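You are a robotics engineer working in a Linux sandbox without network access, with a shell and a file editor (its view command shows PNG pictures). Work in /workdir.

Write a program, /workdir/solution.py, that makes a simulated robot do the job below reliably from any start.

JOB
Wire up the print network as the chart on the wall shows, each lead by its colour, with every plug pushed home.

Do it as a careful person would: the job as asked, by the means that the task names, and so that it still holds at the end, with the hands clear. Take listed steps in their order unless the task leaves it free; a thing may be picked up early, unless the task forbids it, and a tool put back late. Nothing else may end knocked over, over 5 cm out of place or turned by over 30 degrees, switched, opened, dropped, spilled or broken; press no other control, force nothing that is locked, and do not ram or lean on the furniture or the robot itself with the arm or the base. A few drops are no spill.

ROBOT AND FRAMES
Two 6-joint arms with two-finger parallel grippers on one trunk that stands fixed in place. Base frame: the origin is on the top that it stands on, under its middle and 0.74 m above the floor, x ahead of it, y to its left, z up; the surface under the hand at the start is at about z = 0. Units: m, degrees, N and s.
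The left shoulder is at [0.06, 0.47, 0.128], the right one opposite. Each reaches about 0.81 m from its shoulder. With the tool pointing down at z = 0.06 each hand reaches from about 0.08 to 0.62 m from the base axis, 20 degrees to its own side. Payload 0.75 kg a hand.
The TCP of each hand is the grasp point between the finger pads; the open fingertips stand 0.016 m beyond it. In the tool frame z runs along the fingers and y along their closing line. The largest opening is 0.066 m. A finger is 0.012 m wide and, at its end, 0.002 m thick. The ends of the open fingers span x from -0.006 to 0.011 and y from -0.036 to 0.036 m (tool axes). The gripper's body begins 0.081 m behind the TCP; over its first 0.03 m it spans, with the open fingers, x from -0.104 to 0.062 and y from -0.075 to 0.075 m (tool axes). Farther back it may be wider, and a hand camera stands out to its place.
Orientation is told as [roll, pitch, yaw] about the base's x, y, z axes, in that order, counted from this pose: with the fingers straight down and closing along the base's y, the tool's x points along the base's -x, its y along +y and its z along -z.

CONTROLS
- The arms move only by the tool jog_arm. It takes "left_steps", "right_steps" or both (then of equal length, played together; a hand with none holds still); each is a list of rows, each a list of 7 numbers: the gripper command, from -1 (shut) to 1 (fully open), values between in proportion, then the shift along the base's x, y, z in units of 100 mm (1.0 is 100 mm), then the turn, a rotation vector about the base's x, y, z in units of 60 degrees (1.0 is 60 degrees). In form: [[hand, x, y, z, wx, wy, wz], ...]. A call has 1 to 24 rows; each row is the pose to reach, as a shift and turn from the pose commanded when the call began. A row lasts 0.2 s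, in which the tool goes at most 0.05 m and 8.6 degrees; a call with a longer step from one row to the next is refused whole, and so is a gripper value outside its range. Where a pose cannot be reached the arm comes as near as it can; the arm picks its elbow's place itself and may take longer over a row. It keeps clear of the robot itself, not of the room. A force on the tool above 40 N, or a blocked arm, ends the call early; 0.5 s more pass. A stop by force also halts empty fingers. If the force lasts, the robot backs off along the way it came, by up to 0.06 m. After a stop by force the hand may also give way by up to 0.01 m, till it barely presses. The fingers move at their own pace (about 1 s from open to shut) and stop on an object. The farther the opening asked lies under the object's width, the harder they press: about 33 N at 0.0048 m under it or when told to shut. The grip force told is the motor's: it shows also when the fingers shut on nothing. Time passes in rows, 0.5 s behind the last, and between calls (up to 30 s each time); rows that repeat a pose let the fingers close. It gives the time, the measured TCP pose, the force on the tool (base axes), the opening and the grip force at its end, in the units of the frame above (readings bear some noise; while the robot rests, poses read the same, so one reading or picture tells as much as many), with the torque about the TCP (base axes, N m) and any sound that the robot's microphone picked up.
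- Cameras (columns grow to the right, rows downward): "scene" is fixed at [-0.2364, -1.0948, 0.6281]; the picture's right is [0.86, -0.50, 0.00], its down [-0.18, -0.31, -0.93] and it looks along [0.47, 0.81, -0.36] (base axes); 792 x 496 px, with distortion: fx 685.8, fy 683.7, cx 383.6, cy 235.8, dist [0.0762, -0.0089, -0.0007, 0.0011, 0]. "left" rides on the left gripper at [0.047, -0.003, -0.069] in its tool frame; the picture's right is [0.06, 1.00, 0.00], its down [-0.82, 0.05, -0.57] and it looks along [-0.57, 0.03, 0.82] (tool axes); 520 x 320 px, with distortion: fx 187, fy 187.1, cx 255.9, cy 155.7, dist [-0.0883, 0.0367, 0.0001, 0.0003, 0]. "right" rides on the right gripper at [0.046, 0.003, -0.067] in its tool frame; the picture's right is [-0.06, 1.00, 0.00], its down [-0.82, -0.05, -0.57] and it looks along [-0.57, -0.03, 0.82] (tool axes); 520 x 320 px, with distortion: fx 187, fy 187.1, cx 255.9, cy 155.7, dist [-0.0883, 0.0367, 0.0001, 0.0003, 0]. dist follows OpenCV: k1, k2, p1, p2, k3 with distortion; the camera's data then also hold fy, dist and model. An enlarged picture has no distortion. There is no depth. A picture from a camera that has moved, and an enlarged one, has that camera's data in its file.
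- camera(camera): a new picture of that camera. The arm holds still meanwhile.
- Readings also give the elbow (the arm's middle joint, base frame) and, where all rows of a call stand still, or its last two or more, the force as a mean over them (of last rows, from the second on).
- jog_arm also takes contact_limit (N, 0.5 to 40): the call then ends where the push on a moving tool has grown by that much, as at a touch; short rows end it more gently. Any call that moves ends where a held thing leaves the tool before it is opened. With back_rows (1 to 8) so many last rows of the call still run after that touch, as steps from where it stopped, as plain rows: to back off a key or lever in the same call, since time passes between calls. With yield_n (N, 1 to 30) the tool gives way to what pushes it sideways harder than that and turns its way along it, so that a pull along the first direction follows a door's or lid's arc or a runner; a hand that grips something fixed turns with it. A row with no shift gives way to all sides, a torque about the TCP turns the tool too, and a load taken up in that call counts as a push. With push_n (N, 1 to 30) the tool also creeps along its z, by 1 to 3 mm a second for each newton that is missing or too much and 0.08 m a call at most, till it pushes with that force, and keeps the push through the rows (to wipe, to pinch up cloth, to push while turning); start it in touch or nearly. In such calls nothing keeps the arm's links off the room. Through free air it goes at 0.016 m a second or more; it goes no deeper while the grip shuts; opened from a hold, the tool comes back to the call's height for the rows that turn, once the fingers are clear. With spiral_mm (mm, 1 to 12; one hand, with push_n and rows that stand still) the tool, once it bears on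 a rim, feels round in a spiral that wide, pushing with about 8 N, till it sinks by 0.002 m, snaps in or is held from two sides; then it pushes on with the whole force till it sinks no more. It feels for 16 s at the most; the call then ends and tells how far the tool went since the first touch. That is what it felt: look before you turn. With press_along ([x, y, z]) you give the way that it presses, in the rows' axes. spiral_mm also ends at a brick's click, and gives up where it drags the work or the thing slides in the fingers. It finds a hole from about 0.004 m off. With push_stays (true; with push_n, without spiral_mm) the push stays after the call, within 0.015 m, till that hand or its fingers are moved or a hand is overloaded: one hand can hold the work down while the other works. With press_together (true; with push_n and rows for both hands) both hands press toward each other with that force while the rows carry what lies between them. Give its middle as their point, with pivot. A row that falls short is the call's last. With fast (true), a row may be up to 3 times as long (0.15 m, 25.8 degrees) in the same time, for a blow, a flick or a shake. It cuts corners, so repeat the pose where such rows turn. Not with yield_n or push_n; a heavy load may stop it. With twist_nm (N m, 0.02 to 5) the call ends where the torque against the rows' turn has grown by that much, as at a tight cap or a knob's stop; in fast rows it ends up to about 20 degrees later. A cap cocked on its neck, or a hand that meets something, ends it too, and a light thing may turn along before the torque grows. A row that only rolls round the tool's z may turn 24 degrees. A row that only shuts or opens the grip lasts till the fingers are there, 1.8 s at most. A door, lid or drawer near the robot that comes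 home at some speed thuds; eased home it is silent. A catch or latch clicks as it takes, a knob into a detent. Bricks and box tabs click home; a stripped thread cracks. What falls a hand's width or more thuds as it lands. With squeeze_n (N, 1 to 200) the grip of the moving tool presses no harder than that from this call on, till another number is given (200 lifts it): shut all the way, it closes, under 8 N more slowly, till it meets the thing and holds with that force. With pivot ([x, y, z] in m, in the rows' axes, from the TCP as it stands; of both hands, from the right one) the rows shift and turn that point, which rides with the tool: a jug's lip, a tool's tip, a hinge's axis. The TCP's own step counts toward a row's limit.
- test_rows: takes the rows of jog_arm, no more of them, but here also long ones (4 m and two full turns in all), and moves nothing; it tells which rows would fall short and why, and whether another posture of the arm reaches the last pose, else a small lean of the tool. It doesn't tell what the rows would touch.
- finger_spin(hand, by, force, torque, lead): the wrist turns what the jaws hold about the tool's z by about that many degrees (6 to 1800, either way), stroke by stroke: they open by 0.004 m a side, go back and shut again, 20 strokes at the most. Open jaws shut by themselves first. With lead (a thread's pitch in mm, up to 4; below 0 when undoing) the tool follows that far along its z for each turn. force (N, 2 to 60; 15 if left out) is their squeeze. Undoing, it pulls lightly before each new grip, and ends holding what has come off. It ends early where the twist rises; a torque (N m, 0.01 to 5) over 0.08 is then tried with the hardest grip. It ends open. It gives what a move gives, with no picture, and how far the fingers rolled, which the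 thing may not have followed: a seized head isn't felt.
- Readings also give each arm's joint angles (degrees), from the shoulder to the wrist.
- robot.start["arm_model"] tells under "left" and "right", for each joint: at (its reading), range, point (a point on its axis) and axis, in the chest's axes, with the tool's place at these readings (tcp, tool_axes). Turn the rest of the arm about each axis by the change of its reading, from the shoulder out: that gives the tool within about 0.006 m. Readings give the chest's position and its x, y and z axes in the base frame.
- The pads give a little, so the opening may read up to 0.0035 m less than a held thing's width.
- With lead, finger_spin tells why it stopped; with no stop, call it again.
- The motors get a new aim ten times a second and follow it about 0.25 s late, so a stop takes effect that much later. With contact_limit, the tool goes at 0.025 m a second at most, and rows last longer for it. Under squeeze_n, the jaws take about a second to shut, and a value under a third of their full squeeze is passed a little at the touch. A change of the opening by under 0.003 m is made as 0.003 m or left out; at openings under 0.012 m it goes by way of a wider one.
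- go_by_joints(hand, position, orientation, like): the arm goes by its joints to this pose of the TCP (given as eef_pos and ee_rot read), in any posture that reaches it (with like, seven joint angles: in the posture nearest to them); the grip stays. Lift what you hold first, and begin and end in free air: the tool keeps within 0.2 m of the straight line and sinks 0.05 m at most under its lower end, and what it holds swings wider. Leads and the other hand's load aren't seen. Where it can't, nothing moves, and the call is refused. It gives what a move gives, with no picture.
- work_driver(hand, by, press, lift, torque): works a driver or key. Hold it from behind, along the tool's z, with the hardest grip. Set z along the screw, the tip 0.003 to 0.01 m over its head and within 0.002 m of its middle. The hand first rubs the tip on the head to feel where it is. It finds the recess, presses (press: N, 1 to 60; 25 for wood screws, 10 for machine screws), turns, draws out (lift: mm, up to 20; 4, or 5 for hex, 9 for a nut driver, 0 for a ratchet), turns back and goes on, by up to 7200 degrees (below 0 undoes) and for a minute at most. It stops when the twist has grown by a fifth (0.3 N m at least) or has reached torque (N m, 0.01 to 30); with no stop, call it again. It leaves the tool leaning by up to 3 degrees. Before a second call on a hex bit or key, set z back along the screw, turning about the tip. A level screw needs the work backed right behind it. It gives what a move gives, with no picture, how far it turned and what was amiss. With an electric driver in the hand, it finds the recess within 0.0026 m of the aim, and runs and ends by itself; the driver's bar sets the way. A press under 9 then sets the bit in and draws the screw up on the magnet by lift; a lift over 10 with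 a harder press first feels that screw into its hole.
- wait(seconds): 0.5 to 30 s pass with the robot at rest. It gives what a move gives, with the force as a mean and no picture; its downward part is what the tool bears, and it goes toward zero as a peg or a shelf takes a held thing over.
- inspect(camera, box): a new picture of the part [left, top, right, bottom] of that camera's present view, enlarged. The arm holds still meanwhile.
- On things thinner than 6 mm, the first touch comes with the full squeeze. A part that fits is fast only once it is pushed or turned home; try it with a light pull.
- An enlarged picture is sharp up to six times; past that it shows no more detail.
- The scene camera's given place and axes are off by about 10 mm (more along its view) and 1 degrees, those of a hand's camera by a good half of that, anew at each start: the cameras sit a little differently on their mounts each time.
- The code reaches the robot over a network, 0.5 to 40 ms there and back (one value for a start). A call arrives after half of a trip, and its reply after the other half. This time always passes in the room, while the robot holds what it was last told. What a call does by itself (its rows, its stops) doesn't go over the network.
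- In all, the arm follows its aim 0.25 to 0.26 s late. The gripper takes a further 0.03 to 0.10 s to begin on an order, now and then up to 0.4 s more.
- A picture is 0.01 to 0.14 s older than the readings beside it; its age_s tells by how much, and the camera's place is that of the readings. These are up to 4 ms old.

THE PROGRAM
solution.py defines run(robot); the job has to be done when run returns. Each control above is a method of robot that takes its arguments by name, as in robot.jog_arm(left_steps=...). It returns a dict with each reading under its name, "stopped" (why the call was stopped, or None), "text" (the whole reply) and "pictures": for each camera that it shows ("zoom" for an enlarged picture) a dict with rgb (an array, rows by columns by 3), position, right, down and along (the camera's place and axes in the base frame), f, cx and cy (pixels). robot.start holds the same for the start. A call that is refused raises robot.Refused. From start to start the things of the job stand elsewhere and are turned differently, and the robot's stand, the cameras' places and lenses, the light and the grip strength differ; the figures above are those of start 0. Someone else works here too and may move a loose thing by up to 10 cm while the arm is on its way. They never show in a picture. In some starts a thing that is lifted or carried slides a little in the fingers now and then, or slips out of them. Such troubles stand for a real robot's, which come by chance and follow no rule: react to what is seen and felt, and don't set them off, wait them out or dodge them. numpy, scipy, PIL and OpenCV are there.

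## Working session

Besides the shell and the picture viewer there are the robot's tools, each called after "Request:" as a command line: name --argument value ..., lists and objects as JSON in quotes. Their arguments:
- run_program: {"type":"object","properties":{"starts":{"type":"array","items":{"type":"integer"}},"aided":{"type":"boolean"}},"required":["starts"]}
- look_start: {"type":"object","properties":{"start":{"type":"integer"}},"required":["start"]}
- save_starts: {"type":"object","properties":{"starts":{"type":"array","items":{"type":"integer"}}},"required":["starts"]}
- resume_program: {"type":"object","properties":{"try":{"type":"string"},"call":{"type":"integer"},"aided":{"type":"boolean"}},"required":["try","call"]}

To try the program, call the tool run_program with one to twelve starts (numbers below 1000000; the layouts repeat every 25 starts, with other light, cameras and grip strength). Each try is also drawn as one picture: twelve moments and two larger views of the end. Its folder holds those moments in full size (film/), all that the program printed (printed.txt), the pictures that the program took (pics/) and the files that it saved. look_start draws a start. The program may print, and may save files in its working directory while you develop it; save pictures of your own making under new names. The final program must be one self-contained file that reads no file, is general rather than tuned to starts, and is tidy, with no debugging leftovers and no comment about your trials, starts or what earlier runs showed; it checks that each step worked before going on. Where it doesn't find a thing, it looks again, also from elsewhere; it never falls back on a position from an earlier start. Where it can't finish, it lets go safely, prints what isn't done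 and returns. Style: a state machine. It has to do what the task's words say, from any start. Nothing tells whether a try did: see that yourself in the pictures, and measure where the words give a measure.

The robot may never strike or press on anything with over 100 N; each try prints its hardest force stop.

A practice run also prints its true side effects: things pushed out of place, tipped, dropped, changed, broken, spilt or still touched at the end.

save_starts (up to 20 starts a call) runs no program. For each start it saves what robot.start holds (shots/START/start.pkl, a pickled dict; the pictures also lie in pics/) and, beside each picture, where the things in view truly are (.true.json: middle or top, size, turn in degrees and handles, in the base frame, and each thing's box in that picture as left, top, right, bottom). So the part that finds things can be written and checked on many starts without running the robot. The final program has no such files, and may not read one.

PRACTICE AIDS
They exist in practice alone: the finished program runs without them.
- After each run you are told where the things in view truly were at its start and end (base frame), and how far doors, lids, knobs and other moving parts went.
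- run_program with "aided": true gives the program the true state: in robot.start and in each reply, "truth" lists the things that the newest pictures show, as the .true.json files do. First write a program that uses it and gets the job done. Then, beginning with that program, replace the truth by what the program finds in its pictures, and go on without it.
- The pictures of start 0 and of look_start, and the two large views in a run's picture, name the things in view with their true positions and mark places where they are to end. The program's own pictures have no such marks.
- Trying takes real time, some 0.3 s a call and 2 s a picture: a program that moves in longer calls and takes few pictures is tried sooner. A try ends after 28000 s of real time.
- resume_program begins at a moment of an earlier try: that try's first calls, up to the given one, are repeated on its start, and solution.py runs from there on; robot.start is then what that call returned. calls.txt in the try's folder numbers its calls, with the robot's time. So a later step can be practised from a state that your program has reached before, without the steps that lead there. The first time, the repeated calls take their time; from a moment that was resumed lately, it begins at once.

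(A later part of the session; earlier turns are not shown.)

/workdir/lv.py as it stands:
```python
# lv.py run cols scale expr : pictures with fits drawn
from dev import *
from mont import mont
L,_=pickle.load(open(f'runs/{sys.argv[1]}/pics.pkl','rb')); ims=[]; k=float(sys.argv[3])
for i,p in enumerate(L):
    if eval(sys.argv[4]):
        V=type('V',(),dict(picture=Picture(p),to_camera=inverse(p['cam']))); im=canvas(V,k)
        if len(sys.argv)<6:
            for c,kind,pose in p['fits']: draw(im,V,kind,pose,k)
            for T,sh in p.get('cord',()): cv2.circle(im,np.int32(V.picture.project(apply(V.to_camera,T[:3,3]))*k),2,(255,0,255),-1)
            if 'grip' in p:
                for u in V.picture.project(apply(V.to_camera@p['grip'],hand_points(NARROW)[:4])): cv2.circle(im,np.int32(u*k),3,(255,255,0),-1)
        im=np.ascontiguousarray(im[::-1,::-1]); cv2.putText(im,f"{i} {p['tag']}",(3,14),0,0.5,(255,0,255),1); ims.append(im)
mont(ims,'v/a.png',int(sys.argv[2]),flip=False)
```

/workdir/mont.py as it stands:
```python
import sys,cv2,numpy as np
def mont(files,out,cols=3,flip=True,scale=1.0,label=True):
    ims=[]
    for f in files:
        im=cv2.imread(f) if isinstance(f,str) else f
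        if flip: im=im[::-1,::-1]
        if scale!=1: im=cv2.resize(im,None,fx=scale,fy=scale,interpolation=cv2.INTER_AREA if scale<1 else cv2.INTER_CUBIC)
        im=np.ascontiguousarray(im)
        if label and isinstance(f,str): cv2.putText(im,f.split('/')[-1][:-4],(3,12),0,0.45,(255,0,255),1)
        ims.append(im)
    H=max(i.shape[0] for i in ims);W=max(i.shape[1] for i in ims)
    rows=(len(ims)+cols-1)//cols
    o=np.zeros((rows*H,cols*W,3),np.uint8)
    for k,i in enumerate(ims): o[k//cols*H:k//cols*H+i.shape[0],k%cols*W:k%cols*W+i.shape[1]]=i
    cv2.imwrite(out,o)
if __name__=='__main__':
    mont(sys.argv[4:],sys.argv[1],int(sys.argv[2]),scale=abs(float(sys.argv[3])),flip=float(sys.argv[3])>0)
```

Request:
run_program --starts '[25,27,29,30,31,32,33,34,35,36,37,38]'

```text
start 25: the program ran to its end; ended at 666 s after 410 calls; force stops 0; side effects: none; picture: runs/041_start25/film.png
truly, at the start (base frame, m): black usb lead middle [0.216, 0.344, 0.003]; black usb plug middle [0.313, 0.411, 0.006], turned -69.0 degrees; black usb plug middle [0.333, 0.36, 0.006], turned -69.0 degrees; blue network lead middle [0.146, 0.187, 0.003]; blue network plug middle [0.263, 0.214, 0.007], turned -90.0 degrees; blue network plug middle [0.263, 0.16, 0.007], turned -90.0 degrees; yellow network lead middle [0.258, 0.095, 0.003]; yellow network plug middle [0.367, 0.146, 0.007], turned -78.0 degrees; yellow network plug middle [0.378, 0.093, 0.007], turned -78.0 degrees; green network lead middle [0.255, -0.026, 0.004]; green network plug middle [0.363, 0.011, 0.007], turned -87.0 degrees; green network plug middle [0.374, -0.015, 0.007], turned -72.0 degrees; grey usb lead middle [0.262, -0.089, 0.003]; grey usb plug middle [0.379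, -0.101, 0.006], turned -106.0 degrees; grey usb plug middle [0.362, -0.151, 0.006], turned -109.0 degrees; red power lead middle [0.203, -0.208, 0.003]
truly, at the end (base frame, m): black usb lead middle [0.287, 0.346, 0.025]; black usb plug middle [0.399, 0.384, 0.047], turned -90.0 degrees; black usb plug middle [0.399, 0.311, 0.046], turned -90.0 degrees; blue network lead middle [0.297, 0.151, 0.027]; blue network plug middle [0.401, 0.251, 0.046], turned -90.0 degrees; blue network plug middle [0.401, 0.048, 0.045], turned -91.0 degrees; yellow network lead middle [0.288, 0.129, 0.022]; yellow network plug middle [0.401, 0.176, 0.046], turned -90.0 degrees; yellow network plug middle [0.401, 0.101, 0.046], turned -90.0 degrees; green network lead middle [0.287, -0.046, 0.023]; green network plug middle [0.401, -0.007, 0.046], turned -90.0 degrees; green network plug middle [0.401, -0.08, 0.046], turned -90.0 degrees; grey usb lead middle [0.289, -0.185, 0.024]; grey usb plug middle [0.4, -0.126, 0.046], turned -90.0 degrees; grey usb plug middle [0.399, -0.244, 0.046], turned -90.0 degrees; red power lead middle [0.297, -0.273, 0.023]

start 27: the program ran to its end; ended at 797 s after 504 calls; force stops 0; side effects: none; picture: runs/041_start27/film.png
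truly, at the start (base frame, m): black usb lead middle [0.273, 0.247, 0.003]; black usb plug middle [0.353, 0.333, 0.006], turned -55.0 degrees; black usb plug middle [0.384, 0.29, 0.006], turned -59.0 degrees; blue network lead middle [0.319, 0.197, 0.004]; blue network plug middle [0.435, 0.231, 0.007], turned -84.0 degrees; blue network plug middle [0.436, 0.184, 0.007], turned -85.0 degrees; yellow network lead middle [0.338, 0.119, 0.003]; yellow network plug middle [0.459, 0.116, 0.007], turned -97.0 degrees; yellow network plug middle [0.445, 0.069, 0.007], turned -105.0 degrees; green network lead middle [0.36, -0.03, 0.003]; green network plug middle [0.47, 0.019, 0.007], turned -79.0 degrees; green network plug middle [0.48, -0.035, 0.007], turned -79.0 degrees; grey usb lead middle [0.367, -0.17, 0.003]; grey usb plug middle [0.471, -0.114, 0.006], turned -75.0 degrees; grey usb plug middle [0.485, -0.167, 0.006], turned -75.0 degrees; red power lead middle [0.355, -0.319, 0.005]
truly, at the end (base frame, m): black usb lead middle [0.387, 0.347, 0.026]; black usb plug middle [0.499, 0.384, 0.046], turned -90.0 degrees; black usb plug middle [0.499, 0.311, 0.047], turned -90.0 degrees; blue network lead middle [0.422, 0.151, 0.04]; blue network plug middle [0.501, 0.251, 0.046], turned -90.0 degrees; blue network plug middle [0.501, 0.048, 0.047], turned -91.0 degrees; yellow network lead middle [0.387, 0.139, 0.024]; yellow network plug middle [0.501, 0.176, 0.046], turned -90.0 degrees; yellow network plug middle [0.501, 0.101, 0.047], turned -90.0 degrees; green network lead middle [0.387, -0.045, 0.024]; green network plug middle [0.502, -0.007, 0.046], turned -90.0 degrees; green network plug middle [0.502, -0.08, 0.046], turned -90.0 degrees; grey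 usb lead middle [0.389, -0.183, 0.024]; grey usb plug middle [0.499, -0.126, 0.046], turned -90.0 degrees; grey usb plug middle [0.499, -0.243, 0.046], turned -91.0 degrees; red power lead middle [0.397, -0.271, 0.025]

start 29: the program ran to its end; ended at 1527 s after 919 calls; force stops 0; side effects: none; picture: runs/041_start29/film.png
truly, at the start (base frame, m): black usb lead middle [0.318, 0.29, 0.004]; black usb plug middle [0.435, 0.317, 0.006], turned -91.0 degrees; black usb plug middle [0.43, 0.263, 0.006], turned -90.0 degrees; blue network lead middle [0.21, 0.258, 0.003]; blue network plug middle [0.321, 0.224, 0.008], turned -126.0 degrees; blue network plug middle [0.305, 0.182, 0.007], turned -115.0 degrees; yellow network lead middle [0.31, 0.083, 0.003]; yellow network plug middle [0.423, 0.125, 0.007], turned -83.0 degrees; yellow network plug middle [0.429, 0.071, 0.007], turned -83.0 degrees; green network lead middle [0.304, -0.042, 0.003]; green network plug middle [0.415, 0.004, 0.007], turned -81.0 degrees; green network plug middle [0.424, -0.049, 0.007], turned -81.0 degrees; grey usb lead middle [0.212, -0.111, 0.003]; grey usb plug middle [0.326, -0.081, 0.006], turned -89.0 degrees; grey usb plug middle [0.327, -0.135, 0.006], turned -89.0 degrees; red power lead middle [0.27, -0.277, 0.003]
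truly, at the end (base frame, m): black usb lead middle [0.37, 0.309, 0.016]; black usb plug middle [0.449, 0.384, 0.047], turned -89.0 degrees; black usb plug middle [0.29, 0.286, 0.01], turned 86.0 degrees; blue network lead middle [0.32, 0.141, 0.017]; blue network plug middle [0.375, 0.249, 0.011], turned -69.0 degrees; blue network plug middle [0.451, 0.047, 0.046], turned -90.0 degrees; yellow network lead middle [0.338, 0.133, 0.023]; yellow network plug middle [0.451, 0.176, 0.046], turned -90.0 degrees; yellow network plug middle [0.451, 0.101, 0.046], turned -90.0 degrees; green network lead middle [0.337, -0.043, 0.023]; green network plug middle [0.451, -0.007, 0.045], turned -89.0 degrees; green network plug middle [0.452, -0.08, 0.046], turned -90.0 degrees; grey usb lead middle [0.339, -0.186, 0.025]; grey usb plug middle [0.449, -0.126, 0.047], turned -90.0 degrees; grey usb plug middle [0.448, -0.244, 0.047], turned -89.0 degrees; red power lead middle [0.347, -0.269, 0.026]
examine (PRINT SERVER DC IN): the plug has slid too far in the fingers
approach (COMPUTER LAN): the plug is not where it was
take_cord (COMPUTER USB): no place to take the cord
take_cord (COMPUTER USB): the fingers don't hold the cord
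examine (COMPUTER LAN): the plug has slid too far in the fingers
examine (COMPUTER LAN): the plug has slid too far in the fingers
approach (COMPUTER USB): the plug is not where it was
take_cord (COMPUTER USB): no place to take the cord
examine (COMPUTER LAN): the plug has slid too far in the fingers
Not done: no black plug is home in COMPUTER USB.
Not done: no blue plug is home in COMPUTER LAN.

start 30: the program ran to its end; ended at 921 s after 545 calls; force stops 0; side effects: none; picture: runs/041_start30/film.png
truly, at the start (base frame, m): black usb lead middle [0.274, 0.397, 0.003]; black usb plug middle [0.391, 0.41, 0.006], turned -97.0 degrees; black usb plug middle [0.385, 0.357, 0.006], turned -97.0 degrees; blue network lead middle [0.222, 0.199, 0.003]; blue network plug middle [0.337, 0.232, 0.007], turned -87.0 degrees; blue network plug middle [0.34, 0.179, 0.007], turned -87.0 degrees; yellow network lead middle [0.319, 0.225, 0.004]; yellow network plug middle [0.437, 0.243, 0.007], turned -94.0 degrees; yellow network plug middle [0.433, 0.189, 0.007], turned -94.0 degrees; green network lead middle [0.316, 0.137, 0.003]; green network plug middle [0.438, 0.139, 0.007], turned -107.0 degrees; green network plug middle [0.422, 0.087, 0.007], turned -107.0 degrees; grey usb lead middle [0.297, -0.138, 0.003]; grey usb plug middle [0.413, -0.118, 0.006], turned -94.0 degrees; grey usb plug middle [0.41, -0.172, 0.006], turned -94.0 degrees; red power lead middle [0.244, -0.311, 0.003]
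truly, at the end (base frame, m): black usb lead middle [0.337, 0.346, 0.027]; black usb plug middle [0.449, 0.384, 0.047], turned -90.0 degrees; black usb plug middle [0.449, 0.311, 0.047], turned -90.0 degrees; blue network lead middle [0.349, 0.149, 0.022]; blue network plug middle [0.451, 0.251, 0.046], turned -90.0 degrees; blue network plug middle [0.451, 0.047, 0.045], turned -90.0 degrees; yellow network lead middle [0.338, 0.131, 0.021]; yellow network plug middle [0.451, 0.176, 0.046], turned -90.0 degrees; yellow network plug middle [0.45, 0.101, 0.046], turned -90.0 degrees; green network lead middle [0.347, -0.053, 0.024]; green network plug middle [0.451, -0.08, 0.046], turned -90.0 degrees; green network plug middle [0.451, -0.006, 0.045], turned -91.0 degrees; grey usb lead middle [0.339, -0.185, 0.024]; grey usb plug middle [0.449, -0.126, 0.046], turned -89.0 degrees; grey usb plug middle [0.449, -0.244, 0.046], turned -90.0 degrees; red power lead middle [0.346, -0.271, 0.027]
examine (GATEWAY LAN 2): the plug has slid too far in the fingers
put_down (GATEWAY LAN 2): no straight way
examine (GATEWAY LAN 1): the plug has slid too far in the fingers
approach (MODEM OUT): the plug is not where it was

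start 31: the program ran to its end; ended at 594 s after 391 calls; force stops 0; side effects: none; picture: runs/041_start31/film.png
truly, at the start (base frame, m): black usb lead middle [0.359, 0.342, 0.003]; black usb plug middle [0.464, 0.397, 0.006], turned -76.0 degrees; black usb plug middle [0.477, 0.344, 0.006], turned -76.0 degrees; blue network lead middle [0.324, 0.209, 0.003]; blue network plug middle [0.423, 0.276, 0.007], turned -69.0 degrees; blue network plug middle [0.442, 0.226, 0.007], turned -69.0 degrees; yellow network lead middle [0.352, 0.107, 0.003]; yellow network plug middle [0.472, 0.109, 0.007], turned -102.0 degrees; yellow network plug middle [0.46, 0.056, 0.007], turned -102.0 degrees; green network lead middle [0.369, -0.041, 0.003]; green network plug middle [0.478, 0.006, 0.007], turned -78.0 degrees; green network plug middle [0.489, -0.047, 0.007], turned -78.0 degrees; grey usb lead middle [0.261, -0.129, 0.003]; grey usb plug middle [0.37, -0.084, 0.006], turned -81.0 degrees; grey usb plug middle [0.378, -0.137, 0.006], turned -81.0 degrees; red power lead middle [0.361, -0.207, 0.003]
truly, at the end (base frame, m): black usb lead middle [0.388, 0.344, 0.026]; black usb plug middle [0.499, 0.384, 0.047], turned -90.0 degrees; black usb plug middle [0.499, 0.311, 0.046], turned -90.0 degrees; blue network lead middle [0.397, 0.148, 0.028]; blue network plug middle [0.502, 0.251, 0.046], turned -90.0 degrees; blue network plug middle [0.501, 0.047, 0.046], turned -90.0 degrees; yellow network lead middle [0.387, 0.138, 0.023]; yellow network plug middle [0.501, 0.176, 0.046], turned -90.0 degrees; yellow network plug middle [0.501, 0.101, 0.046], turned -90.0 degrees; green network lead middle [0.387, -0.042, 0.025];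 green network plug middle [0.501, -0.007, 0.047], turned -91.0 degrees; green network plug middle [0.501, -0.08, 0.046], turned -90.0 degrees; grey usb lead middle [0.389, -0.186, 0.024]; grey usb plug middle [0.499, -0.126, 0.046], turned -90.0 degrees; grey usb plug middle [0.5, -0.244, 0.046], turned -90.0 degrees; red power lead middle [0.397, -0.269, 0.025]
examine (DISK USB): the plug has slid too far in the fingers

start 32: the program ran to its end; ended at 595 s after 397 calls; force stops 0; side effects: none; picture: runs/041_start32/film.png
truly, at the start (base frame, m): black usb lead middle [0.352, 0.425, 0.003]; black usb plug middle [0.462, 0.384, 0.006], turned -124.0 degrees; black usb plug middle [0.432, 0.339, 0.006], turned -124.0 degrees; blue network lead middle [0.328, 0.185, 0.003]; blue network plug middle [0.42, 0.261, 0.007], turned -64.0 degrees; blue network plug middle [0.444, 0.212, 0.007], turned -64.0 degrees; yellow network lead middle [0.338, 0.09, 0.003]; yellow network plug middle [0.443, 0.147, 0.007], turned -75.0 degrees; yellow network plug middle [0.458, 0.095, 0.007], turned -75.0 degrees; green network lead middle [0.353, -0.051, 0.003]; green network plug middle [0.459, 0.003, 0.007], turned -75.0 degrees; green network plug middle [0.473, -0.048, 0.007], turned -80.0 degrees; grey usb lead middle [0.287, -0.091, 0.004]; grey usb plug middle [0.405, -0.09, 0.007], turned -106.0 degrees; grey usb plug middle [0.39, -0.153, 0.006], turned -105.0 degrees; red power lead middle [0.345, -0.225, 0.003]
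truly, at the end (base frame, m): black usb lead middle [0.387, 0.348, 0.025]; black usb plug middle [0.499, 0.384, 0.046], turned -90.0 degrees; black usb plug middle [0.499, 0.311, 0.046], turned -90.0 degrees; blue network lead middle [0.397, 0.151, 0.028]; blue network plug middle [0.502, 0.251, 0.046], turned -90.0 degrees; blue network plug middle [0.5, 0.047, 0.046], turned -91.0 degrees; yellow network lead middle [0.387, 0.131, 0.022]; yellow network plug middle [0.501, 0.176, 0.045], turned -90.0 degrees; yellow network plug middle [0.501, 0.101, 0.046], turned -90.0 degrees; green network lead middle [0.387, -0.044, 0.023]; green network plug middle [0.501, -0.007, 0.045], turned -90.0 degrees; green network plug middle [0.501, -0.08, 0.046], turned -90.0 degrees; grey usb lead middle [0.389, -0.186, 0.026]; grey usb plug middle [0.499, -0.126, 0.047], turned -90.0 degrees; grey usb plug middle [0.499, -0.244, 0.047], turned -89.0 degrees; red power lead middle [0.409, -0.271, 0.021]
grasp (LABEL PRINTER USB): the fingers don't hold the plug

start 33: the program ran to its end; ended at 824 s after 519 calls; force stops 2, the hardest at 40 N; side effects: none; picture: runs/041_start33/film.png
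truly, at the start (base frame, m): black usb lead middle [0.305, 0.467, 0.003]; black usb plug middle [0.419, 0.438, 0.006], turned -118.0 degrees; black usb plug middle [0.394, 0.39, 0.006], turned -118.0 degrees; blue network lead middle [0.319, 0.356, 0.003]; blue network plug middle [0.43, 0.309, 0.007], turned -126.0 degrees; blue network plug middle [0.398, 0.265, 0.007], turned -126.0 degrees; yellow network lead middle [0.287, 0.126, 0.003]; yellow network plug middle [0.401, 0.165, 0.007], turned -84.0 degrees; yellow network plug middle [0.406, 0.111, 0.007], turned -85.0 degrees; green network lead middle [0.341, 0.055, 0.003]; green network plug middle [0.46, 0.067, 0.007], turned -98.0 degrees; green network plug middle [0.453, 0.013, 0.007], turned -98.0 degrees; grey usb lead middle [0.352, -0.128, 0.007]; grey usb plug middle [0.466, -0.071, 0.006], turned -70.0 degrees; grey usb plug middle [0.46, -0.137, 0.009], turned -75.0 degrees; red power lead middle [0.284, -0.213, 0.003]
truly, at the end (base frame, m): black usb lead middle [0.387, 0.399, 0.025]; black usb plug middle [0.498, 0.435, 0.046], turned -91.0 degrees; black usb plug middle [0.499, 0.361, 0.046], turned -90.0 degrees; blue network lead middle [0.398, 0.202, 0.028]; blue network plug middle [0.501, 0.301, 0.046], turned -90.0 degrees; blue network plug middle [0.501, 0.097, 0.046], turned -90.0 degrees; yellow network lead middle [0.387, 0.189, 0.023]; yellow network plug middle [0.501, 0.226, 0.046], turned -90.0 degrees; yellow network plug middle [0.501, 0.151, 0.046], turned -89.0 degrees; green network lead middle [0.387, 0.005, 0.023]; green network plug middle [0.501, 0.044, 0.045], turned -90.0 degrees; green network plug middle [0.501, -0.03, 0.045], turned -90.0 degrees; grey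 usb lead middle [0.389, -0.136, 0.024]; grey usb plug middle [0.499, -0.077, 0.046], turned -88.0 degrees; grey usb plug middle [0.499, -0.194, 0.046], turned -90.0 degrees; red power lead middle [0.397, -0.221, 0.023]
examine (GATEWAY LAN 1): the plug has slid too far in the fingers

start 34: the program ran to its end; ended at 709 s after 464 calls; force stops 0; side effects: none; picture: runs/041_start34/film.png
truly, at the start (base frame, m): black usb lead middle [0.275, 0.385, 0.003]; black usb plug middle [0.388, 0.351, 0.006], turned -120.0 degrees; black usb plug middle [0.361, 0.304, 0.006], turned -120.0 degrees; blue network lead middle [0.298, 0.265, 0.003]; blue network plug middle [0.414, 0.234, 0.007], turned -118.0 degrees; blue network plug middle [0.388, 0.186, 0.007], turned -118.0 degrees; yellow network lead middle [0.344, 0.134, 0.003]; yellow network plug middle [0.463, 0.123, 0.007], turned -108.0 degrees; yellow network plug middle [0.447, 0.072, 0.007], turned -108.0 degrees; green network lead middle [0.344, -0.023, 0.003]; green network plug middle [0.46, 0.01, 0.007], turned -87.0 degrees; green network plug middle [0.462, -0.044, 0.007], turned -87.0 degrees; grey usb lead middle [0.273, -0.099, 0.003]; grey usb plug middle [0.391, -0.088, 0.006], turned -98.0 degrees; grey usb plug middle [0.384, -0.141, 0.006], turned -98.0 degrees; red power lead middle [0.231, -0.179, 0.003]
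truly, at the end (base frame, m): black usb lead middle [0.387, 0.348, 0.024]; black usb plug middle [0.499, 0.384, 0.046], turned -90.0 degrees; black usb plug middle [0.499, 0.311, 0.046], turned -90.0 degrees; blue network lead middle [0.423, 0.15, 0.035]; blue network plug middle [0.501, 0.251, 0.046], turned -89.0 degrees; blue network plug middle [0.501, 0.048, 0.047], turned -91.0 degrees; yellow network lead middle [0.388, 0.138, 0.022]; yellow network plug middle [0.501, 0.176, 0.046], turned -90.0 degrees; yellow network plug middle [0.501, 0.101, 0.046], turned -90.0 degrees; green network lead middle [0.387, -0.044, 0.023]; green network plug middle [0.501, -0.006, 0.046], turned -91.0 degrees; green network plug middle [0.501, -0.08, 0.046], turned -90.0 degrees; grey usb lead middle [0.389, -0.186, 0.025]; grey usb plug middle [0.499, -0.126, 0.047], turned -90.0 degrees; grey usb plug middle [0.499, -0.244, 0.047], turned -90.0 degrees; red power lead middle [0.397, -0.267, 0.024]
lift (COMPUTER USB): a cord is caught between the fingers
approach (POWER DC A): the plug is not where it was
examine (POWER DC A): the plug has slid too far in the fingers

start 35: the program ran to its end; ended at 776 s after 487 calls; force stops 0; side effects: none; picture: runs/041_start35/film.png
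truly, at the start (base frame, m): black usb lead middle [0.311, 0.28, 0.003]; black usb plug middle [0.428, 0.295, 0.006], turned -96.0 degrees; black usb plug middle [0.422, 0.241, 0.006], turned -96.0 degrees; blue network lead middle [0.215, 0.18, 0.003]; blue network plug middle [0.324, 0.23, 0.007], turned -78.0 degrees; blue network plug middle [0.335, 0.177, 0.007], turned -78.0 degrees; yellow network lead middle [0.311, 0.078, 0.003]; yellow network plug middle [0.415, 0.138, 0.007], turned -73.0 degrees; yellow network plug middle [0.43, 0.087, 0.007], turned -73.0 degrees; green network lead middle [0.263, -0.04, 0.004]; green network plug middle [0.353, 0.039, 0.007], turned -62.0 degrees; green network plug middle [0.379, -0.008, 0.007], turned -62.0 degrees; grey usb lead middle [0.241, -0.069, 0.003]; grey usb plug middle [0.358, -0.057, 0.007], turned -98.0 degrees; grey usb plug middle [0.35, -0.111, 0.006], turned -93.0 degrees; red power lead middle [0.323, -0.246, 0.003]
truly, at the end (base frame, m): black usb lead middle [0.337, 0.348, 0.026]; black usb plug middle [0.449, 0.384, 0.046], turned -90.0 degrees; black usb plug middle [0.449, 0.311, 0.046], turned -90.0 degrees; blue network lead middle [0.347, 0.145, 0.024]; blue network plug middle [0.45, 0.249, 0.046], turned -86.0 degrees; blue network plug middle [0.451, 0.048, 0.045], turned -92.0 degrees; yellow network lead middle [0.344, 0.154, 0.021]; yellow network plug middle [0.451, 0.176, 0.046], turned -90.0 degrees; yellow network plug middle [0.451, 0.101, 0.045], turned -90.0 degrees; green network lead middle [0.338, -0.045, 0.023]; green network plug middle [0.451, -0.007, 0.046], turned -90.0 degrees; green network plug middle [0.451, -0.08, 0.046], turned -89.0 degrees; grey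 usb lead middle [0.339, -0.183, 0.023]; grey usb plug middle [0.449, -0.125, 0.045], turned -91.0 degrees; grey usb plug middle [0.449, -0.243, 0.046], turned -91.0 degrees; red power lead middle [0.347, -0.269, 0.024]
examine (PRINT SERVER LAN): stopped in row 14 (right hand): the held thing left the tool; the commanded pose is now the measured one
examine (PRINT SERVER LAN): the plug has slid too far in the fingers

start 36: the program ran to its end; ended at 650 s after 414 calls; force stops 1, the hardest at 40 N; side effects: none; picture: runs/041_start36/film.png
truly, at the start (base frame, m): black usb lead middle [0.256, 0.324, 0.003]; black usb plug middle [0.368, 0.361, 0.006], turned -85.0 degrees; black usb plug middle [0.373, 0.308, 0.006], turned -85.0 degrees; blue network lead middle [0.324, 0.189, 0.003]; blue network plug middle [0.427, 0.25, 0.007], turned -72.0 degrees; blue network plug middle [0.444, 0.2, 0.007], turned -71.0 degrees; yellow network lead middle [0.262, 0.111, 0.003]; yellow network plug middle [0.379, 0.141, 0.007], turned -88.0 degrees; yellow network plug middle [0.38, 0.087, 0.007], turned -89.0 degrees; green network lead middle [0.273, 0.008, 0.003]; green network plug middle [0.397, 0.022, 0.007], turned -94.0 degrees; green network plug middle [0.382, -0.031, 0.007], turned -97.0 degrees; grey usb lead middle [0.211, -0.066, 0.003]; grey usb plug middle [0.322, -0.085, 0.006], turned -113.0 degrees; grey usb plug middle [0.312, -0.133, 0.006], turned -118.0 degrees; red power lead middle [0.256, -0.202, 0.003]
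truly, at the end (base frame, m): black usb lead middle [0.337, 0.349, 0.026]; black usb plug middle [0.449, 0.384, 0.047], turned -90.0 degrees; black usb plug middle [0.449, 0.311, 0.046], turned -90.0 degrees; blue network lead middle [0.348, 0.15, 0.026]; blue network plug middle [0.451, 0.251, 0.046], turned -90.0 degrees; blue network plug middle [0.451, 0.047, 0.046], turned -90.0 degrees; yellow network lead middle [0.339, 0.128, 0.021]; yellow network plug middle [0.451, 0.176, 0.046], turned -90.0 degrees; yellow network plug middle [0.451, 0.101, 0.045], turned -90.0 degrees; green network lead middle [0.337, -0.048, 0.024]; green network plug middle [0.451, -0.008, 0.046], turned -88.0 degrees; green network plug middle [0.451, -0.08, 0.046], turned -90.0 degrees; grey usb lead middle [0.339, -0.185, 0.025]; grey usb plug middle [0.449, -0.126, 0.047], turned -90.0 degrees; grey usb plug middle [0.45, -0.244, 0.046], turned -90.0 degrees; red power lead middle [0.346, -0.268, 0.025]

start 37: the program ran to its end; ended at 827 s after 522 calls; force stops 1, the hardest at 40 N; side effects: none; picture: runs/041_start37/film.png
truly, at the start (base frame, m): black usb lead middle [0.252, 0.425, 0.003]; black usb plug middle [0.369, 0.44, 0.006], turned -96.0 degrees; black usb plug middle [0.363, 0.387, 0.006], turned -96.0 degrees; blue network lead middle [0.249, 0.312, 0.003]; blue network plug middle [0.369, 0.322, 0.007], turned -98.0 degrees; blue network plug middle [0.361, 0.269, 0.007], turned -98.0 degrees; yellow network lead middle [0.191, 0.182, 0.003]; yellow network plug middle [0.311, 0.175, 0.007], turned -105.0 degrees; yellow network plug middle [0.301, 0.143, 0.007], turned -96.0 degrees; green network lead middle [0.257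, 0.093, 0.003]; green network plug middle [0.371, 0.062, 0.007], turned -121.0 degrees; green network plug middle [0.348, 0.013, 0.007], turned -118.0 degrees; grey usb lead middle [0.259, -0.072, 0.004]; grey usb plug middle [0.382, -0.051, 0.006], turned -92.0 degrees; grey usb plug middle [0.366, -0.098, 0.006], turned -89.0 degrees; red power lead middle [0.222, -0.137, 0.004]
truly, at the end (base frame, m): black usb lead middle [0.287, 0.399, 0.025]; black usb plug middle [0.399, 0.434, 0.046], turned -90.0 degrees; black usb plug middle [0.399, 0.361, 0.046], turned -90.0 degrees; blue network lead middle [0.31, 0.206, 0.024]; blue network plug middle [0.401, 0.301, 0.046], turned -90.0 degrees; blue network plug middle [0.401, 0.097, 0.046], turned -90.0 degrees; yellow network lead middle [0.29, 0.204, 0.021]; yellow network plug middle [0.401, 0.226, 0.046], turned -89.0 degrees; yellow network plug middle [0.401, 0.151, 0.045], turned -90.0 degrees; green network lead middle [0.287, 0.006, 0.023]; green network plug middle [0.401, 0.043, 0.046], turned -90.0 degrees; green network plug middle [0.401, -0.03, 0.045], turned -90.0 degrees; grey usb lead middle [0.293, -0.148, 0.023]; grey usb plug middle [0.399, -0.076, 0.046], turned -90.0 degrees; grey usb plug middle [0.4, -0.194, 0.046], turned -90.0 degrees; red power lead middle [0.295, -0.22, 0.026]
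approach (MODEM OUT): the plug is not where it was
grasp (LABEL PRINTER USB): no straight way
grasp (LABEL PRINTER USB): no straight way
grasp (PRINT SERVER DC IN): the fingers don't hold the plug
lift (LABEL PRINTER USB): a cord is caught between the fingers
grasp (PRINT SERVER DC IN): stopped in row 3 (right hand): the force on the tool passed its limit at 40 N (the readings are from after the stop); the commanded pose is now the measured one
take_cord (PRINT SERVER DC IN): no place to take the cord

start 38: the program ran to its end; ended at 630 s after 418 calls; force stops 1, the hardest at 40 N; side effects: none; picture: runs/041_start38/film.png
truly, at the start (base frame, m): black usb lead middle [0.304, 0.352, 0.003]; black usb plug middle [0.411, 0.401, 0.006], turned -77.0 degrees; black usb plug middle [0.42, 0.357, 0.006], turned -78.0 degrees; blue network lead middle [0.325, 0.297, 0.005]; blue network plug middle [0.442, 0.264, 0.007], turned -118.0 degrees; blue network plug middle [0.414, 0.217, 0.007], turned -120.0 degrees; yellow network lead middle [0.363, 0.109, 0.003]; yellow network plug middle [0.48, 0.137, 0.007], turned -90.0 degrees; yellow network plug middle [0.48, 0.083, 0.007], turned -90.0 degrees; green network lead middle [0.322, 0.002, 0.003]; green network plug middle [0.441, -0.003, 0.007], turned -106.0 degrees; green network plug middle [0.427, -0.055, 0.007], turned -106.0 degrees; grey usb lead middle [0.344, -0.127, 0.003]; grey usb plug middle [0.46, -0.106, 0.006], turned -93.0 degrees; grey usb plug middle [0.458, -0.16, 0.006], turned -93.0 degrees; red power lead middle [0.36, -0.298, 0.003]
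truly, at the end (base frame, m): black usb lead middle [0.387, 0.348, 0.026]; black usb plug middle [0.499, 0.384, 0.046], turned -90.0 degrees; black usb plug middle [0.499, 0.311, 0.047], turned -90.0 degrees; blue network lead middle [0.397, 0.148, 0.028]; blue network plug middle [0.501, 0.251, 0.046], turned -90.0 degrees; blue network plug middle [0.501, 0.048, 0.046], turned -90.0 degrees; yellow network lead middle [0.387, 0.137, 0.023]; yellow network plug middle [0.501, 0.176, 0.046], turned -90.0 degrees; yellow network plug middle [0.501, 0.101, 0.045], turned -90.0 degrees; green network lead middle [0.387, -0.042, 0.023]; green network plug middle [0.501, -0.007, 0.045], turned -90.0 degrees; green network plug middle [0.501, -0.08, 0.046], turned -90.0 degrees; grey usb lead middle [0.39, -0.182, 0.025]; grey usb plug middle [0.499, -0.126, 0.046], turned -90.0 degrees; grey usb plug middle [0.5, -0.244, 0.047], turned -90.0 degrees; red power lead middle [0.397, -0.271, 0.024]
```

```bash
cd /workdir && python3 sm.py 041 | sed -E 's/ at\([^)]*\)//g; s/the plug has slid too far in the fingers/SLID/; s/\(the readings.*//' | cut -c1-230
```

```text
### 041_start25 ['END 665.5 410 seated 14 checked 14']
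#228 yellow MODEM OUT left 30 INDIRECT-CORD (-51,98,7;13) 0.97
#358 green GATEWAY LAN 2 right 30 (-60,-37,7;16) 0.99 h(2.5,-11.9,-0.2|0.96) E:none(-0.4,5.5,-1.2) WITHDRAW#378 h(2.5,-12.,-0.3|0.96) E:sank(8.2,0.5,-0.) push2->(13.,0.4,0.2)
  check 14 
### 041_start27 ['END 797.4 504 seated 14 checked 14']
#200 blue GATEWAY LAN 1 left 30 INDIRECT-CORD (-69,128,8;-19) 1.00
#211 blue GATEWAY LAN 1 left 25 (-136,100,7;-45) 0.96 RU36 h(5.3,-10.6,-9.5|0.72) E:none(0.7,-8.7,-5.1) WITHDRAW#231 h(4.4,-9.9,-7.5|0.69) E:none(-0.7,-13.3,-11.4) WITHDRAW#244 h(4.3,-9.8,-7.2|0.70) E:none(5.2,-0.6,3.4) push5->(12
#336 red POWER DC A right 30 INDIRECT-CORD (-55,-311,7;50) 0.99 << heard: pop, pop>>
  SEARCH #359
  SEARCH #363
#455 red PRINT SERVER DC IN right 30 INDIRECT-CORD (-169,-270,8;67) 0.82
  check 30 LABEL PRINTER DC IN:0°/16.7/0.00 POWER DC B:0°/13.6/0.00 LABEL PRINTER DC IN:0°/14.0/0.00 POWER DC B:0°/14.0/0.00 MODEM OUT:-0°/0.9/0.26 GATEWAY WAN:1°/-0.3/0.29
### 041_start29 ['END 1526.6 919 seated 12 checked 12']
#36 red PRINT SERVER DC IN right 30 (-94,-266,7;16) 0.99 h(3.2,-11.,-0.4|0.89) E:none(4.,-0.4,-1.8) push12->(17.1,-0.6,-4.) WITHDRAW#68 h(-10.3,-9.5,-10.4|0.67) !!examine: SLID PUT_DOWN#72
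#148 blue COMPUTER LAN left 20 (-140,207,7;-38) 0.96 !!approach: the plug is not where it was
#155 blue COMPUTER LAN left 25 (-101,253,7;-14) 0.93 RU36 << heard: pop>> h(2.1,-9.9,4.8|0.69) E:none(6.7,0.9,1.7) push1->(10.6,0.8,1.7)
  SEARCH #191
#196 black COMPUTER USB left 30 INDIRECT-CORD (-9,232,6;10) 0.37 !!take_cord: no place to take the cord
#202 black COMPUTER USB left 40 INDIRECT-CORD (-12,233,6;-7) 0.63
#239 black COMPUTER USB left 25 INDIRECT-CORD (-78,236,6;-25) 0.96 !!take_cord: the fingers don't hold the cord
#280 black COMPUTER USB left 25 (-72,228,6;-24) 0.90 RU24 << heard: pop>> h(2.3,-7.9,11.9|0.53) E:none(-3.3,14.8,-2.) WITHDRAW#302 h(3.1,-7.9,0.6|0.50) E:snap(8.1,-0.3,-0.1) push0->(8.1,-0.3,-0.)
  SEARCH #327
  SEARCH #350
  SEARCH #372
#560 blue COMPUTER LAN left 30 INDIRECT-CORD (-22,238,7;-50) 0.88 << heard: pop>>
  SEARCH #584
#608 blue COMPUTER LAN left 15 INDIRECT-CORD (-75,177,7;-81) 0.91 << heard: pop>>
  SEARCH #634
#639 blue COMPUTER LAN left 30 (-207,246,7;88) 0.96 h(4.2,-9.6,2.6|0.81) E:none(1.5,-1.7,-0.7) WITHDRAW#657 h(4.3,-9.7,3.6|0.83) E:none(2.,-3.8,1.) WITHDRAW#670 h(4.2,-9.7,4.7|0.83) E:none(4.1,-1.4,5.1) push8->(11.8,-2.4,13.8) WIT
#726 blue COMPUTER LAN left 30 (-104,207,7;-2) 0.94 h(4.8,-7.4,1.7|0.71) E:none(1.1,-0.3,-1.6) WITHDRAW#745 h(5.1,-7.6,1.5|0.68) E:none(1.9,-3.6,0.1) WITHDRAW#760 h(5.3,-7.9,2.9|0.76) E:none(2.8,-0.9,2.9) WITHDRAW#773 h(5.2,-8.1,8
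#793 blue COMPUTER LAN left 40 (-87,234,7;20) 0.93 h(-3.9,-10.4,5.9|0.96) !!examine: SLID PUT_DOWN#803
#809 black COMPUTER USB left 35 (-228,238,6;108) 0.72 !!approach: the plug is not where it was
#816 blue COMPUTER LAN left 25 INDIRECT-CORD (-85,192,7;7) 0.93
#827 black COMPUTER USB left 25 INDIRECT-CORD (-156,286,6;48) 0.37
#838 black COMPUTER USB left 60 INDIRECT-CORD (-236,262,8;171) 0.98 !!take_cord: no place to take the cord
#844 blue COMPUTER LAN left 25 (-134,161,7;-50) 0.95 h(3.6,-13.3,-4.2|1.00) E:none(2.,-3.4,-2.6) WITHDRAW#862 h(3.3,-13.1,-3.4|1.00) E:none(2.5,-3.8,1.1) WITHDRAW#874 h(3.1,-13.4,0.1|0.99) E:none(3.5,-0.2,3.3) push8->(10.1,-2.6,9.
  check 58 COMPUTER USB:1°/8.3/0.05 DISK USB:-0°/0.3/0.51 COMPUTER USB:0°/6.4/0.07 COMPUTER LAN:-0°/12.7/0.00 DISK USB:-0°/0.3/0.52 COMPUTER USB:0°/0.5/0.38 COMPUTER LAN:0°/14.8/0.00 COMPUTER USB:11°/14.2/0.16 DISK USB:0°/0.4/0.47
### 041_start30 ['END 920.7 545 seated 14 checked 14']
#106 green GATEWAY LAN 2 left 40 (-30,91,7;-17) 0.96 h(3.3,-9.4,-5.1|0.93) E:none(5.2,-3.6,4.3) push1->(5.3,-4.6,4.4) WITHDRAW#127 h(2.,-9.3,22.|0.70) !!examine: SLID PUT_DOWN#131 !!put_down: no straight way
#213 green GATEWAY LAN 2 right 35 (-126,-31,7;53) 0.95 h(-2.,-13.5,-3.5|1.00) E:none(2.1,3.,-3.4) WITHDRAW#231 h(-2.3,-13.4,-3.1|1.00) E:none(1.6,-1.2,-10.) WITHDRAW#248 h(-2.5,-13.3,-3.2|1.00) E:none(2.5,4.4,0.7) WITHDRAW#260 h(-
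  SEARCH #281
#283 blue GATEWAY LAN 1 left 30 (-128,131,7;3) 0.98 h(1.4,-11.,-3.7|0.97) E:none(-0.5,-3.8,1.9) WITHDRAW#304 h(1.6,-11.3,-4.4|0.92) E:none(4.5,2.2,-8.4) WITHDRAW#317 h(-1.,-10.2,22.7|0.49) !!examine: SLID PUT_DOWN#321
#374 yellow MODEM OUT left 30 (-80,148,7;43) 0.93 !!approach: the plug is not where it was
#402 green GATEWAY LAN 2 left 25 INDIRECT-CORD (-58,-53,7;25) 0.85
  check 14 
### 041_start31 ['END 593.5 391 seated 14 checked 14']
#128 black DISK USB left 30 (-54,350,6;10) 0.91 h(14.,-13.9,-1.9|0.77) !!examine: SLID PUT_DOWN#138
  check 14 COMPUTER LAN:-0°/-2.2/0.88
### 041_start32 ['END 594.9 397 seated 14 checked 14']
  SEARCH #36
#338 grey LABEL PRINTER USB right 45 (-78,-248,6;-28) 0.67 RU24 !!grasp: the fingers don't hold the plug
#350 grey LABEL PRINTER USB right 30 INDIRECT-CORD (-41,-262,6;-21) 0.63
  check 14 
### 041_start33 ['END 823.6 519 seated 14 checked 14']
#283 blue GATEWAY LAN 1 left 25 INDIRECT-CORD (-121,168,8;-36) 1.00
#297 blue COMPUTER LAN left 25 INDIRECT-CORD (-91,211,8;-27) 1.00
#331 blue GATEWAY LAN 1 left 20 (-169,134,7;-44) 0.92 RU12 h(0.8,-9.8,-8.9|0.79) E:none(-0.6,-6.1,1.4) << the left went: [0.0011, -0.0009, 0.0018] stopped in row 2 (left hand): the force on the t>> WITHDRAW#349 h(0.6,-10.,-8.6|0.7
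#396 blue GATEWAY LAN 1 left 35 (-91,7,7;-26) 0.99 h(-2.7,-9.8,5.8|1.00) !!examine: SLID PUT_DOWN#406
#412 blue GATEWAY LAN 1 left 25 INDIRECT-CORD (-153,6,7;-38) 0.98
#423 grey LABEL PRINTER USB right 30 (-37,-242,6;19) 0.46 h(4.6,-13.1,-0.7|0.85) E:none(4.4,12.6,7.6) WITHDRAW#440 h(4.,-12.7,0.5|0.96) E:snap(7.4,0.1,0.2) push0->(7.4,0.1,0.2)
  check 14 
### 041_start34 ['END 708.6 464 seated 14 checked 14']
  SEARCH #36
#44 blue COMPUTER LAN left 25 INDIRECT-CORD (-106,187,8;-28) 0.99
  SEARCH #55
#105 black COMPUTER USB left 30 (-149,241,6;-62) 0.84 RU24 !!lift: a cord is caught between the fingers PUT_DOWN#114
#191 red POWER DC A right 30 (-189,-299,7;-23) 1.00 !!approach: the plug is not where it was
#201 red POWER DC A right 30 INDIRECT-CORD (-159,-388,8;-27) 1.00
#235 red POWER DC A right 30 (-108,-409,7;-35) 0.99 h(-4.5,-8.7,4.9|0.91) !!examine: SLID PUT_DOWN#245
#343 red POWER DC A right 25 INDIRECT-CORD (-89,-388,7;-18) 0.99
  check 14 
### 041_start35 ['END 775.8 487 seated 14 checked 14']
#177 red POWER DC A right 30 INDIRECT-CORD (-35,-302,7;-1) 0.98
#231 grey PRINT SERVER USB right 30 (-90,-106,6;35) 0.56 h(3.9,-14.,0.9|1.00) E:none(1.8,-0.5,-0.2) WITHDRAW#250 h(3.6,-13.9,2.5|1.00) E:snap(7.4,0.3,-0.) push0->(7.4,0.3,-0.)
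#266 green PRINT SERVER LAN right 30 (-88,-58,7;47) 0.97 << stopped in row 14 (right hand): the held thing left the tool; >> !!examine: stopped in row 14 (right hand): the held thing left the tool; the commanded pose is now the me
#308 green PRINT SERVER LAN right 30 INDIRECT-CORD (-39,-153,7;22) 0.87
#319 green PRINT SERVER LAN right 40 (-102,-212,7;-59) 0.95 h(-2.7,-7.5,10.4|0.73) !!examine: SLID PUT_DOWN#329
#335 green PRINT SERVER LAN right 25 INDIRECT-CORD (-66,-138,7;-27) 0.94
#424 yellow GATEWAY WAN left 30 INDIRECT-CORD (-38,41,7;7) 0.95
#438 yellow GATEWAY WAN left 30 INDIRECT-CORD (-73,30,8;-21) 1.00
  check 14 
### 041_start36 ['END 650.3 414 seated 14 checked 14']
#105 orange POWER DC B right 25 (-36,-452,7;-2) 0.97 h(6.7,-12.6,-0.4|0.97) E:sank(5.5,-0.1,-1.6) << stopped in row 3 (right hand): the force on the tool passed its limit at 40 N (the readin>> push11->(15.4,0.5,-3.5) WITHDRAW#137 
#340 blue GATEWAY LAN 1 left 40 INDIRECT-CORD (-29,153,8;15) 1.00
  check 14 
### 041_start37 ['END 827.3 522 seated 14 checked 14']
  SEARCH #132
#136 yellow MODEM OUT left 30 (-107,78,7;-14) 0.91 !!approach: the plug is not where it was
  SEARCH #143
#150 yellow MODEM OUT left 30 INDIRECT-CORD (-109,78,9;-15) 0.35
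#352 grey LABEL PRINTER USB right 15 (-38,-207,6;52) 0.73 !!grasp: no straight way
#359 grey LABEL PRINTER USB right 15 (-38,-207,6;53) 0.77 !!grasp: no straight way
#366 grey LABEL PRINTER USB right 15 INDIRECT-CORD (-38,-207,6;52) 0.79
#377 grey LABEL PRINTER USB right 25 INDIRECT-CORD (-85,-191,6;54) 0.64
#388 red PRINT SERVER DC IN right 30 (-124,-222,7;30) 0.87 RU36 !!grasp: the fingers don't hold the plug
#403 red PRINT SERVER DC IN right 30 INDIRECT-CORD (-98,-206,7;31) 0.88
#414 grey LABEL PRINTER USB right 30 (-74,-237,6;20) 0.79 !!lift: a cord is caught between the fingers PUT_DOWN#424
  SEARCH #430
#434 red PRINT SERVER DC IN right 45 (-231,-194,8;85) 1.00 RU36 << stopped in row 3 (right hand): the force on the tool passed its limit at 40 N (the readin>> !!grasp: stopped in row 3 (right hand): the force on the tool passed it
#466 red PRINT SERVER DC IN right 25 INDIRECT-CORD (-234,-191,9;85) 0.99 !!take_cord: no place to take the cord
#472 red PRINT SERVER DC IN right 30 INDIRECT-CORD (-31,-164,7;39) 0.80
  check 14 
### 041_start38 ['END 630.4 418 seated 14 checked 14']
#222 blue GATEWAY LAN 1 left 25 (-104,170,7;-27) 0.99 h(3.1,-10.3,-6.6|0.78) E:none(7.4,-0.4,0.2) << the left went: [0.0048, -0.0007, 0.0003] stopped in row 2 (left hand): the force on the t>> push3->(12.7,0.,0.7)
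#273 grey PRINT SERVER USB right 30 INDIRECT-CORD (-56,-153,5;-4) 0.92
#349 grey LABEL PRINTER USB right 30 INDIRECT-CORD (-50,-222,6;-5) 0.77
  check 23 MODEM OUT:-0°/2.1/0.98 MODEM OUT:-0°/2.3/0.99
```

```bash
cd /workdir && python3 sm.py 041_start29 v | sed -E 's/ h\(.*//' | cut -c1-100 | head -16 | tail -13; grep -E '^  [a-z_]+ #|pic' runs/041_start29/log.txt | awk '/#/{s=$1 $2} /pic/{if (s~/release|take|search|approach|check/) printf "%s:%s ", $2, s}' | cut -c1-1500;
```

```text
#102 black DISK USB left 30 (-32,269,6;-1) 0.93 RU12
#127 black COMPUTER USB left 30 (-39,217,6;-1) 0.90
#148 blue COMPUTER LAN left 20 (-140,207,7;-38) 0.96 !!approach: the plug is not where it was
#155 blue COMPUTER LAN left 25 (-101,253,7;-14) 0.93 RU36 << heard: pop>>
  SEARCH #191
#196 black COMPUTER USB left 30 INDIRECT-CORD (-9,232,6;10) 0.37 !!take_cord: no place to take the c
#202 black COMPUTER USB left 40 INDIRECT-CORD (-12,233,6;-7) 0.63
#215 orange POWER DC B right 25 (-97,-468,7;28) 0.96
#239 black COMPUTER USB left 25 INDIRECT-CORD (-78,236,6;-25) 0.96 !!take_cord: the fingers don't ho
#252 green GATEWAY LAN 2 left 30 (-53,-43,7;8) 0.99
#280 black COMPUTER USB left 25 (-72,228,6;-24) 0.90 RU24 << heard: pop>>
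  SEARCH #327
  SEARCH #350
14:approach#36 19:release#74 20:approach#78 24:release#98 25:approach#102 29:release#123 30:approach#127 34:approach#148 35:release#151 36:approach#155 40:release#180 41:check#184 42:check#184 43:check#188 44:search#191 45:search#191 46:take_cord#196 47:release#198 48:take_cord#202 49:release#211 50:approach#215 54:release#235 55:take_cord#239 56:release#248 57:approach#252 61:release#276 62:approach#280 68:check#316 69:check#316 70:check#320 71:check#322 72:check#325 73:search#327 74:search#327 75:search#327 76:search#327 77:search#327 78:search#327 79:search#327 80:search#327 81:search#327 82:search#327 83:search#327 84:search#350 85:search#350 86:search#350 87:search#350 88:search#350 89:search#350 90:search#350 91:search#350 92:search#350 93:search#350 94:search#350 95:search#372 96:approach#374 100:approach#396 104:approach#416 108:release#434 109:approach#438 113:approach#462 117:approach#485 121:release#506 122:approach#510 126:approach#534 130:release#556 131:take_cord#560 132:release#567 133:check#571 134:check#571 135:check#575 136:check#577 137:check#579 138:check#582 139:search#584 140:approach#587 144:take_cord#608 145:release#617 146:check#621 147:check#621 148:check#625 149:check#627 150:check#629 151:check#632 152:search#634 153:search#634 154:approach#639 163:release#698 164:approach#703 168:release#722 169:approach#726 179:release#789 180:approach#793 183:release#805 184:approach#809 185:release#812 186:take_cord#816 187:release#823 188:take_cord#827 189:rel
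```

```bash
cd /workdir && python3 lv.py 041_start29 4 0.72 'i in (29,34,35,36,37,38,40,44,46,47,49,56,62,63,64,68)' nofits
```

```text
(no output)
```

View /workdir/v/a.png

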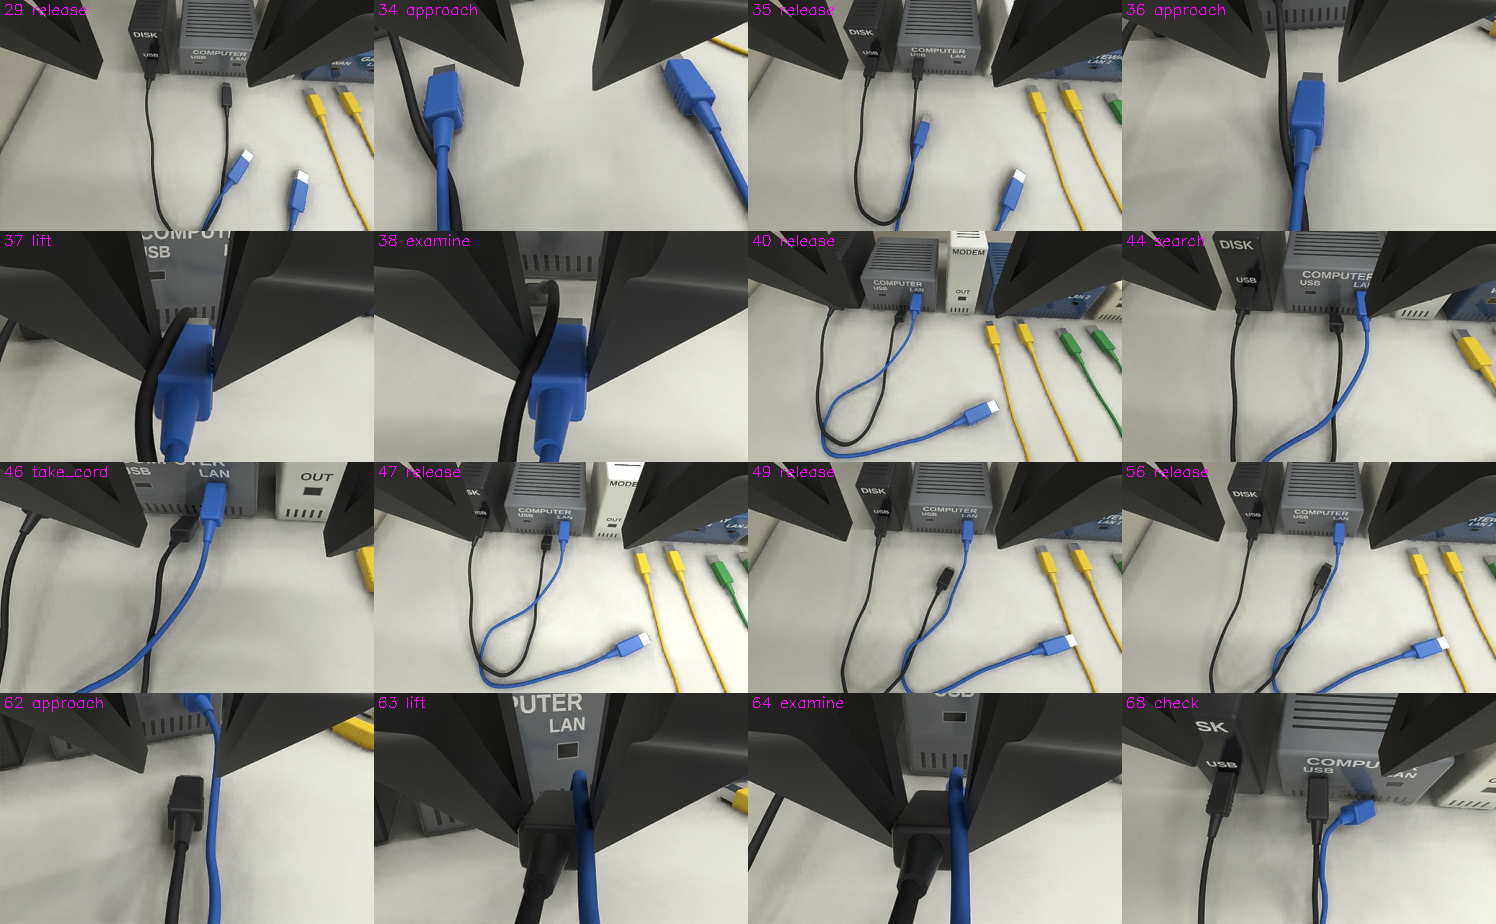

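```bash
cd /workdir && python3 lv.py 041_start29 4 0.72 'i in (131,132,139,144,145,153,154,156,157,163,169,171,172,179,181,183)' nofits
```

```text
(no output)
```

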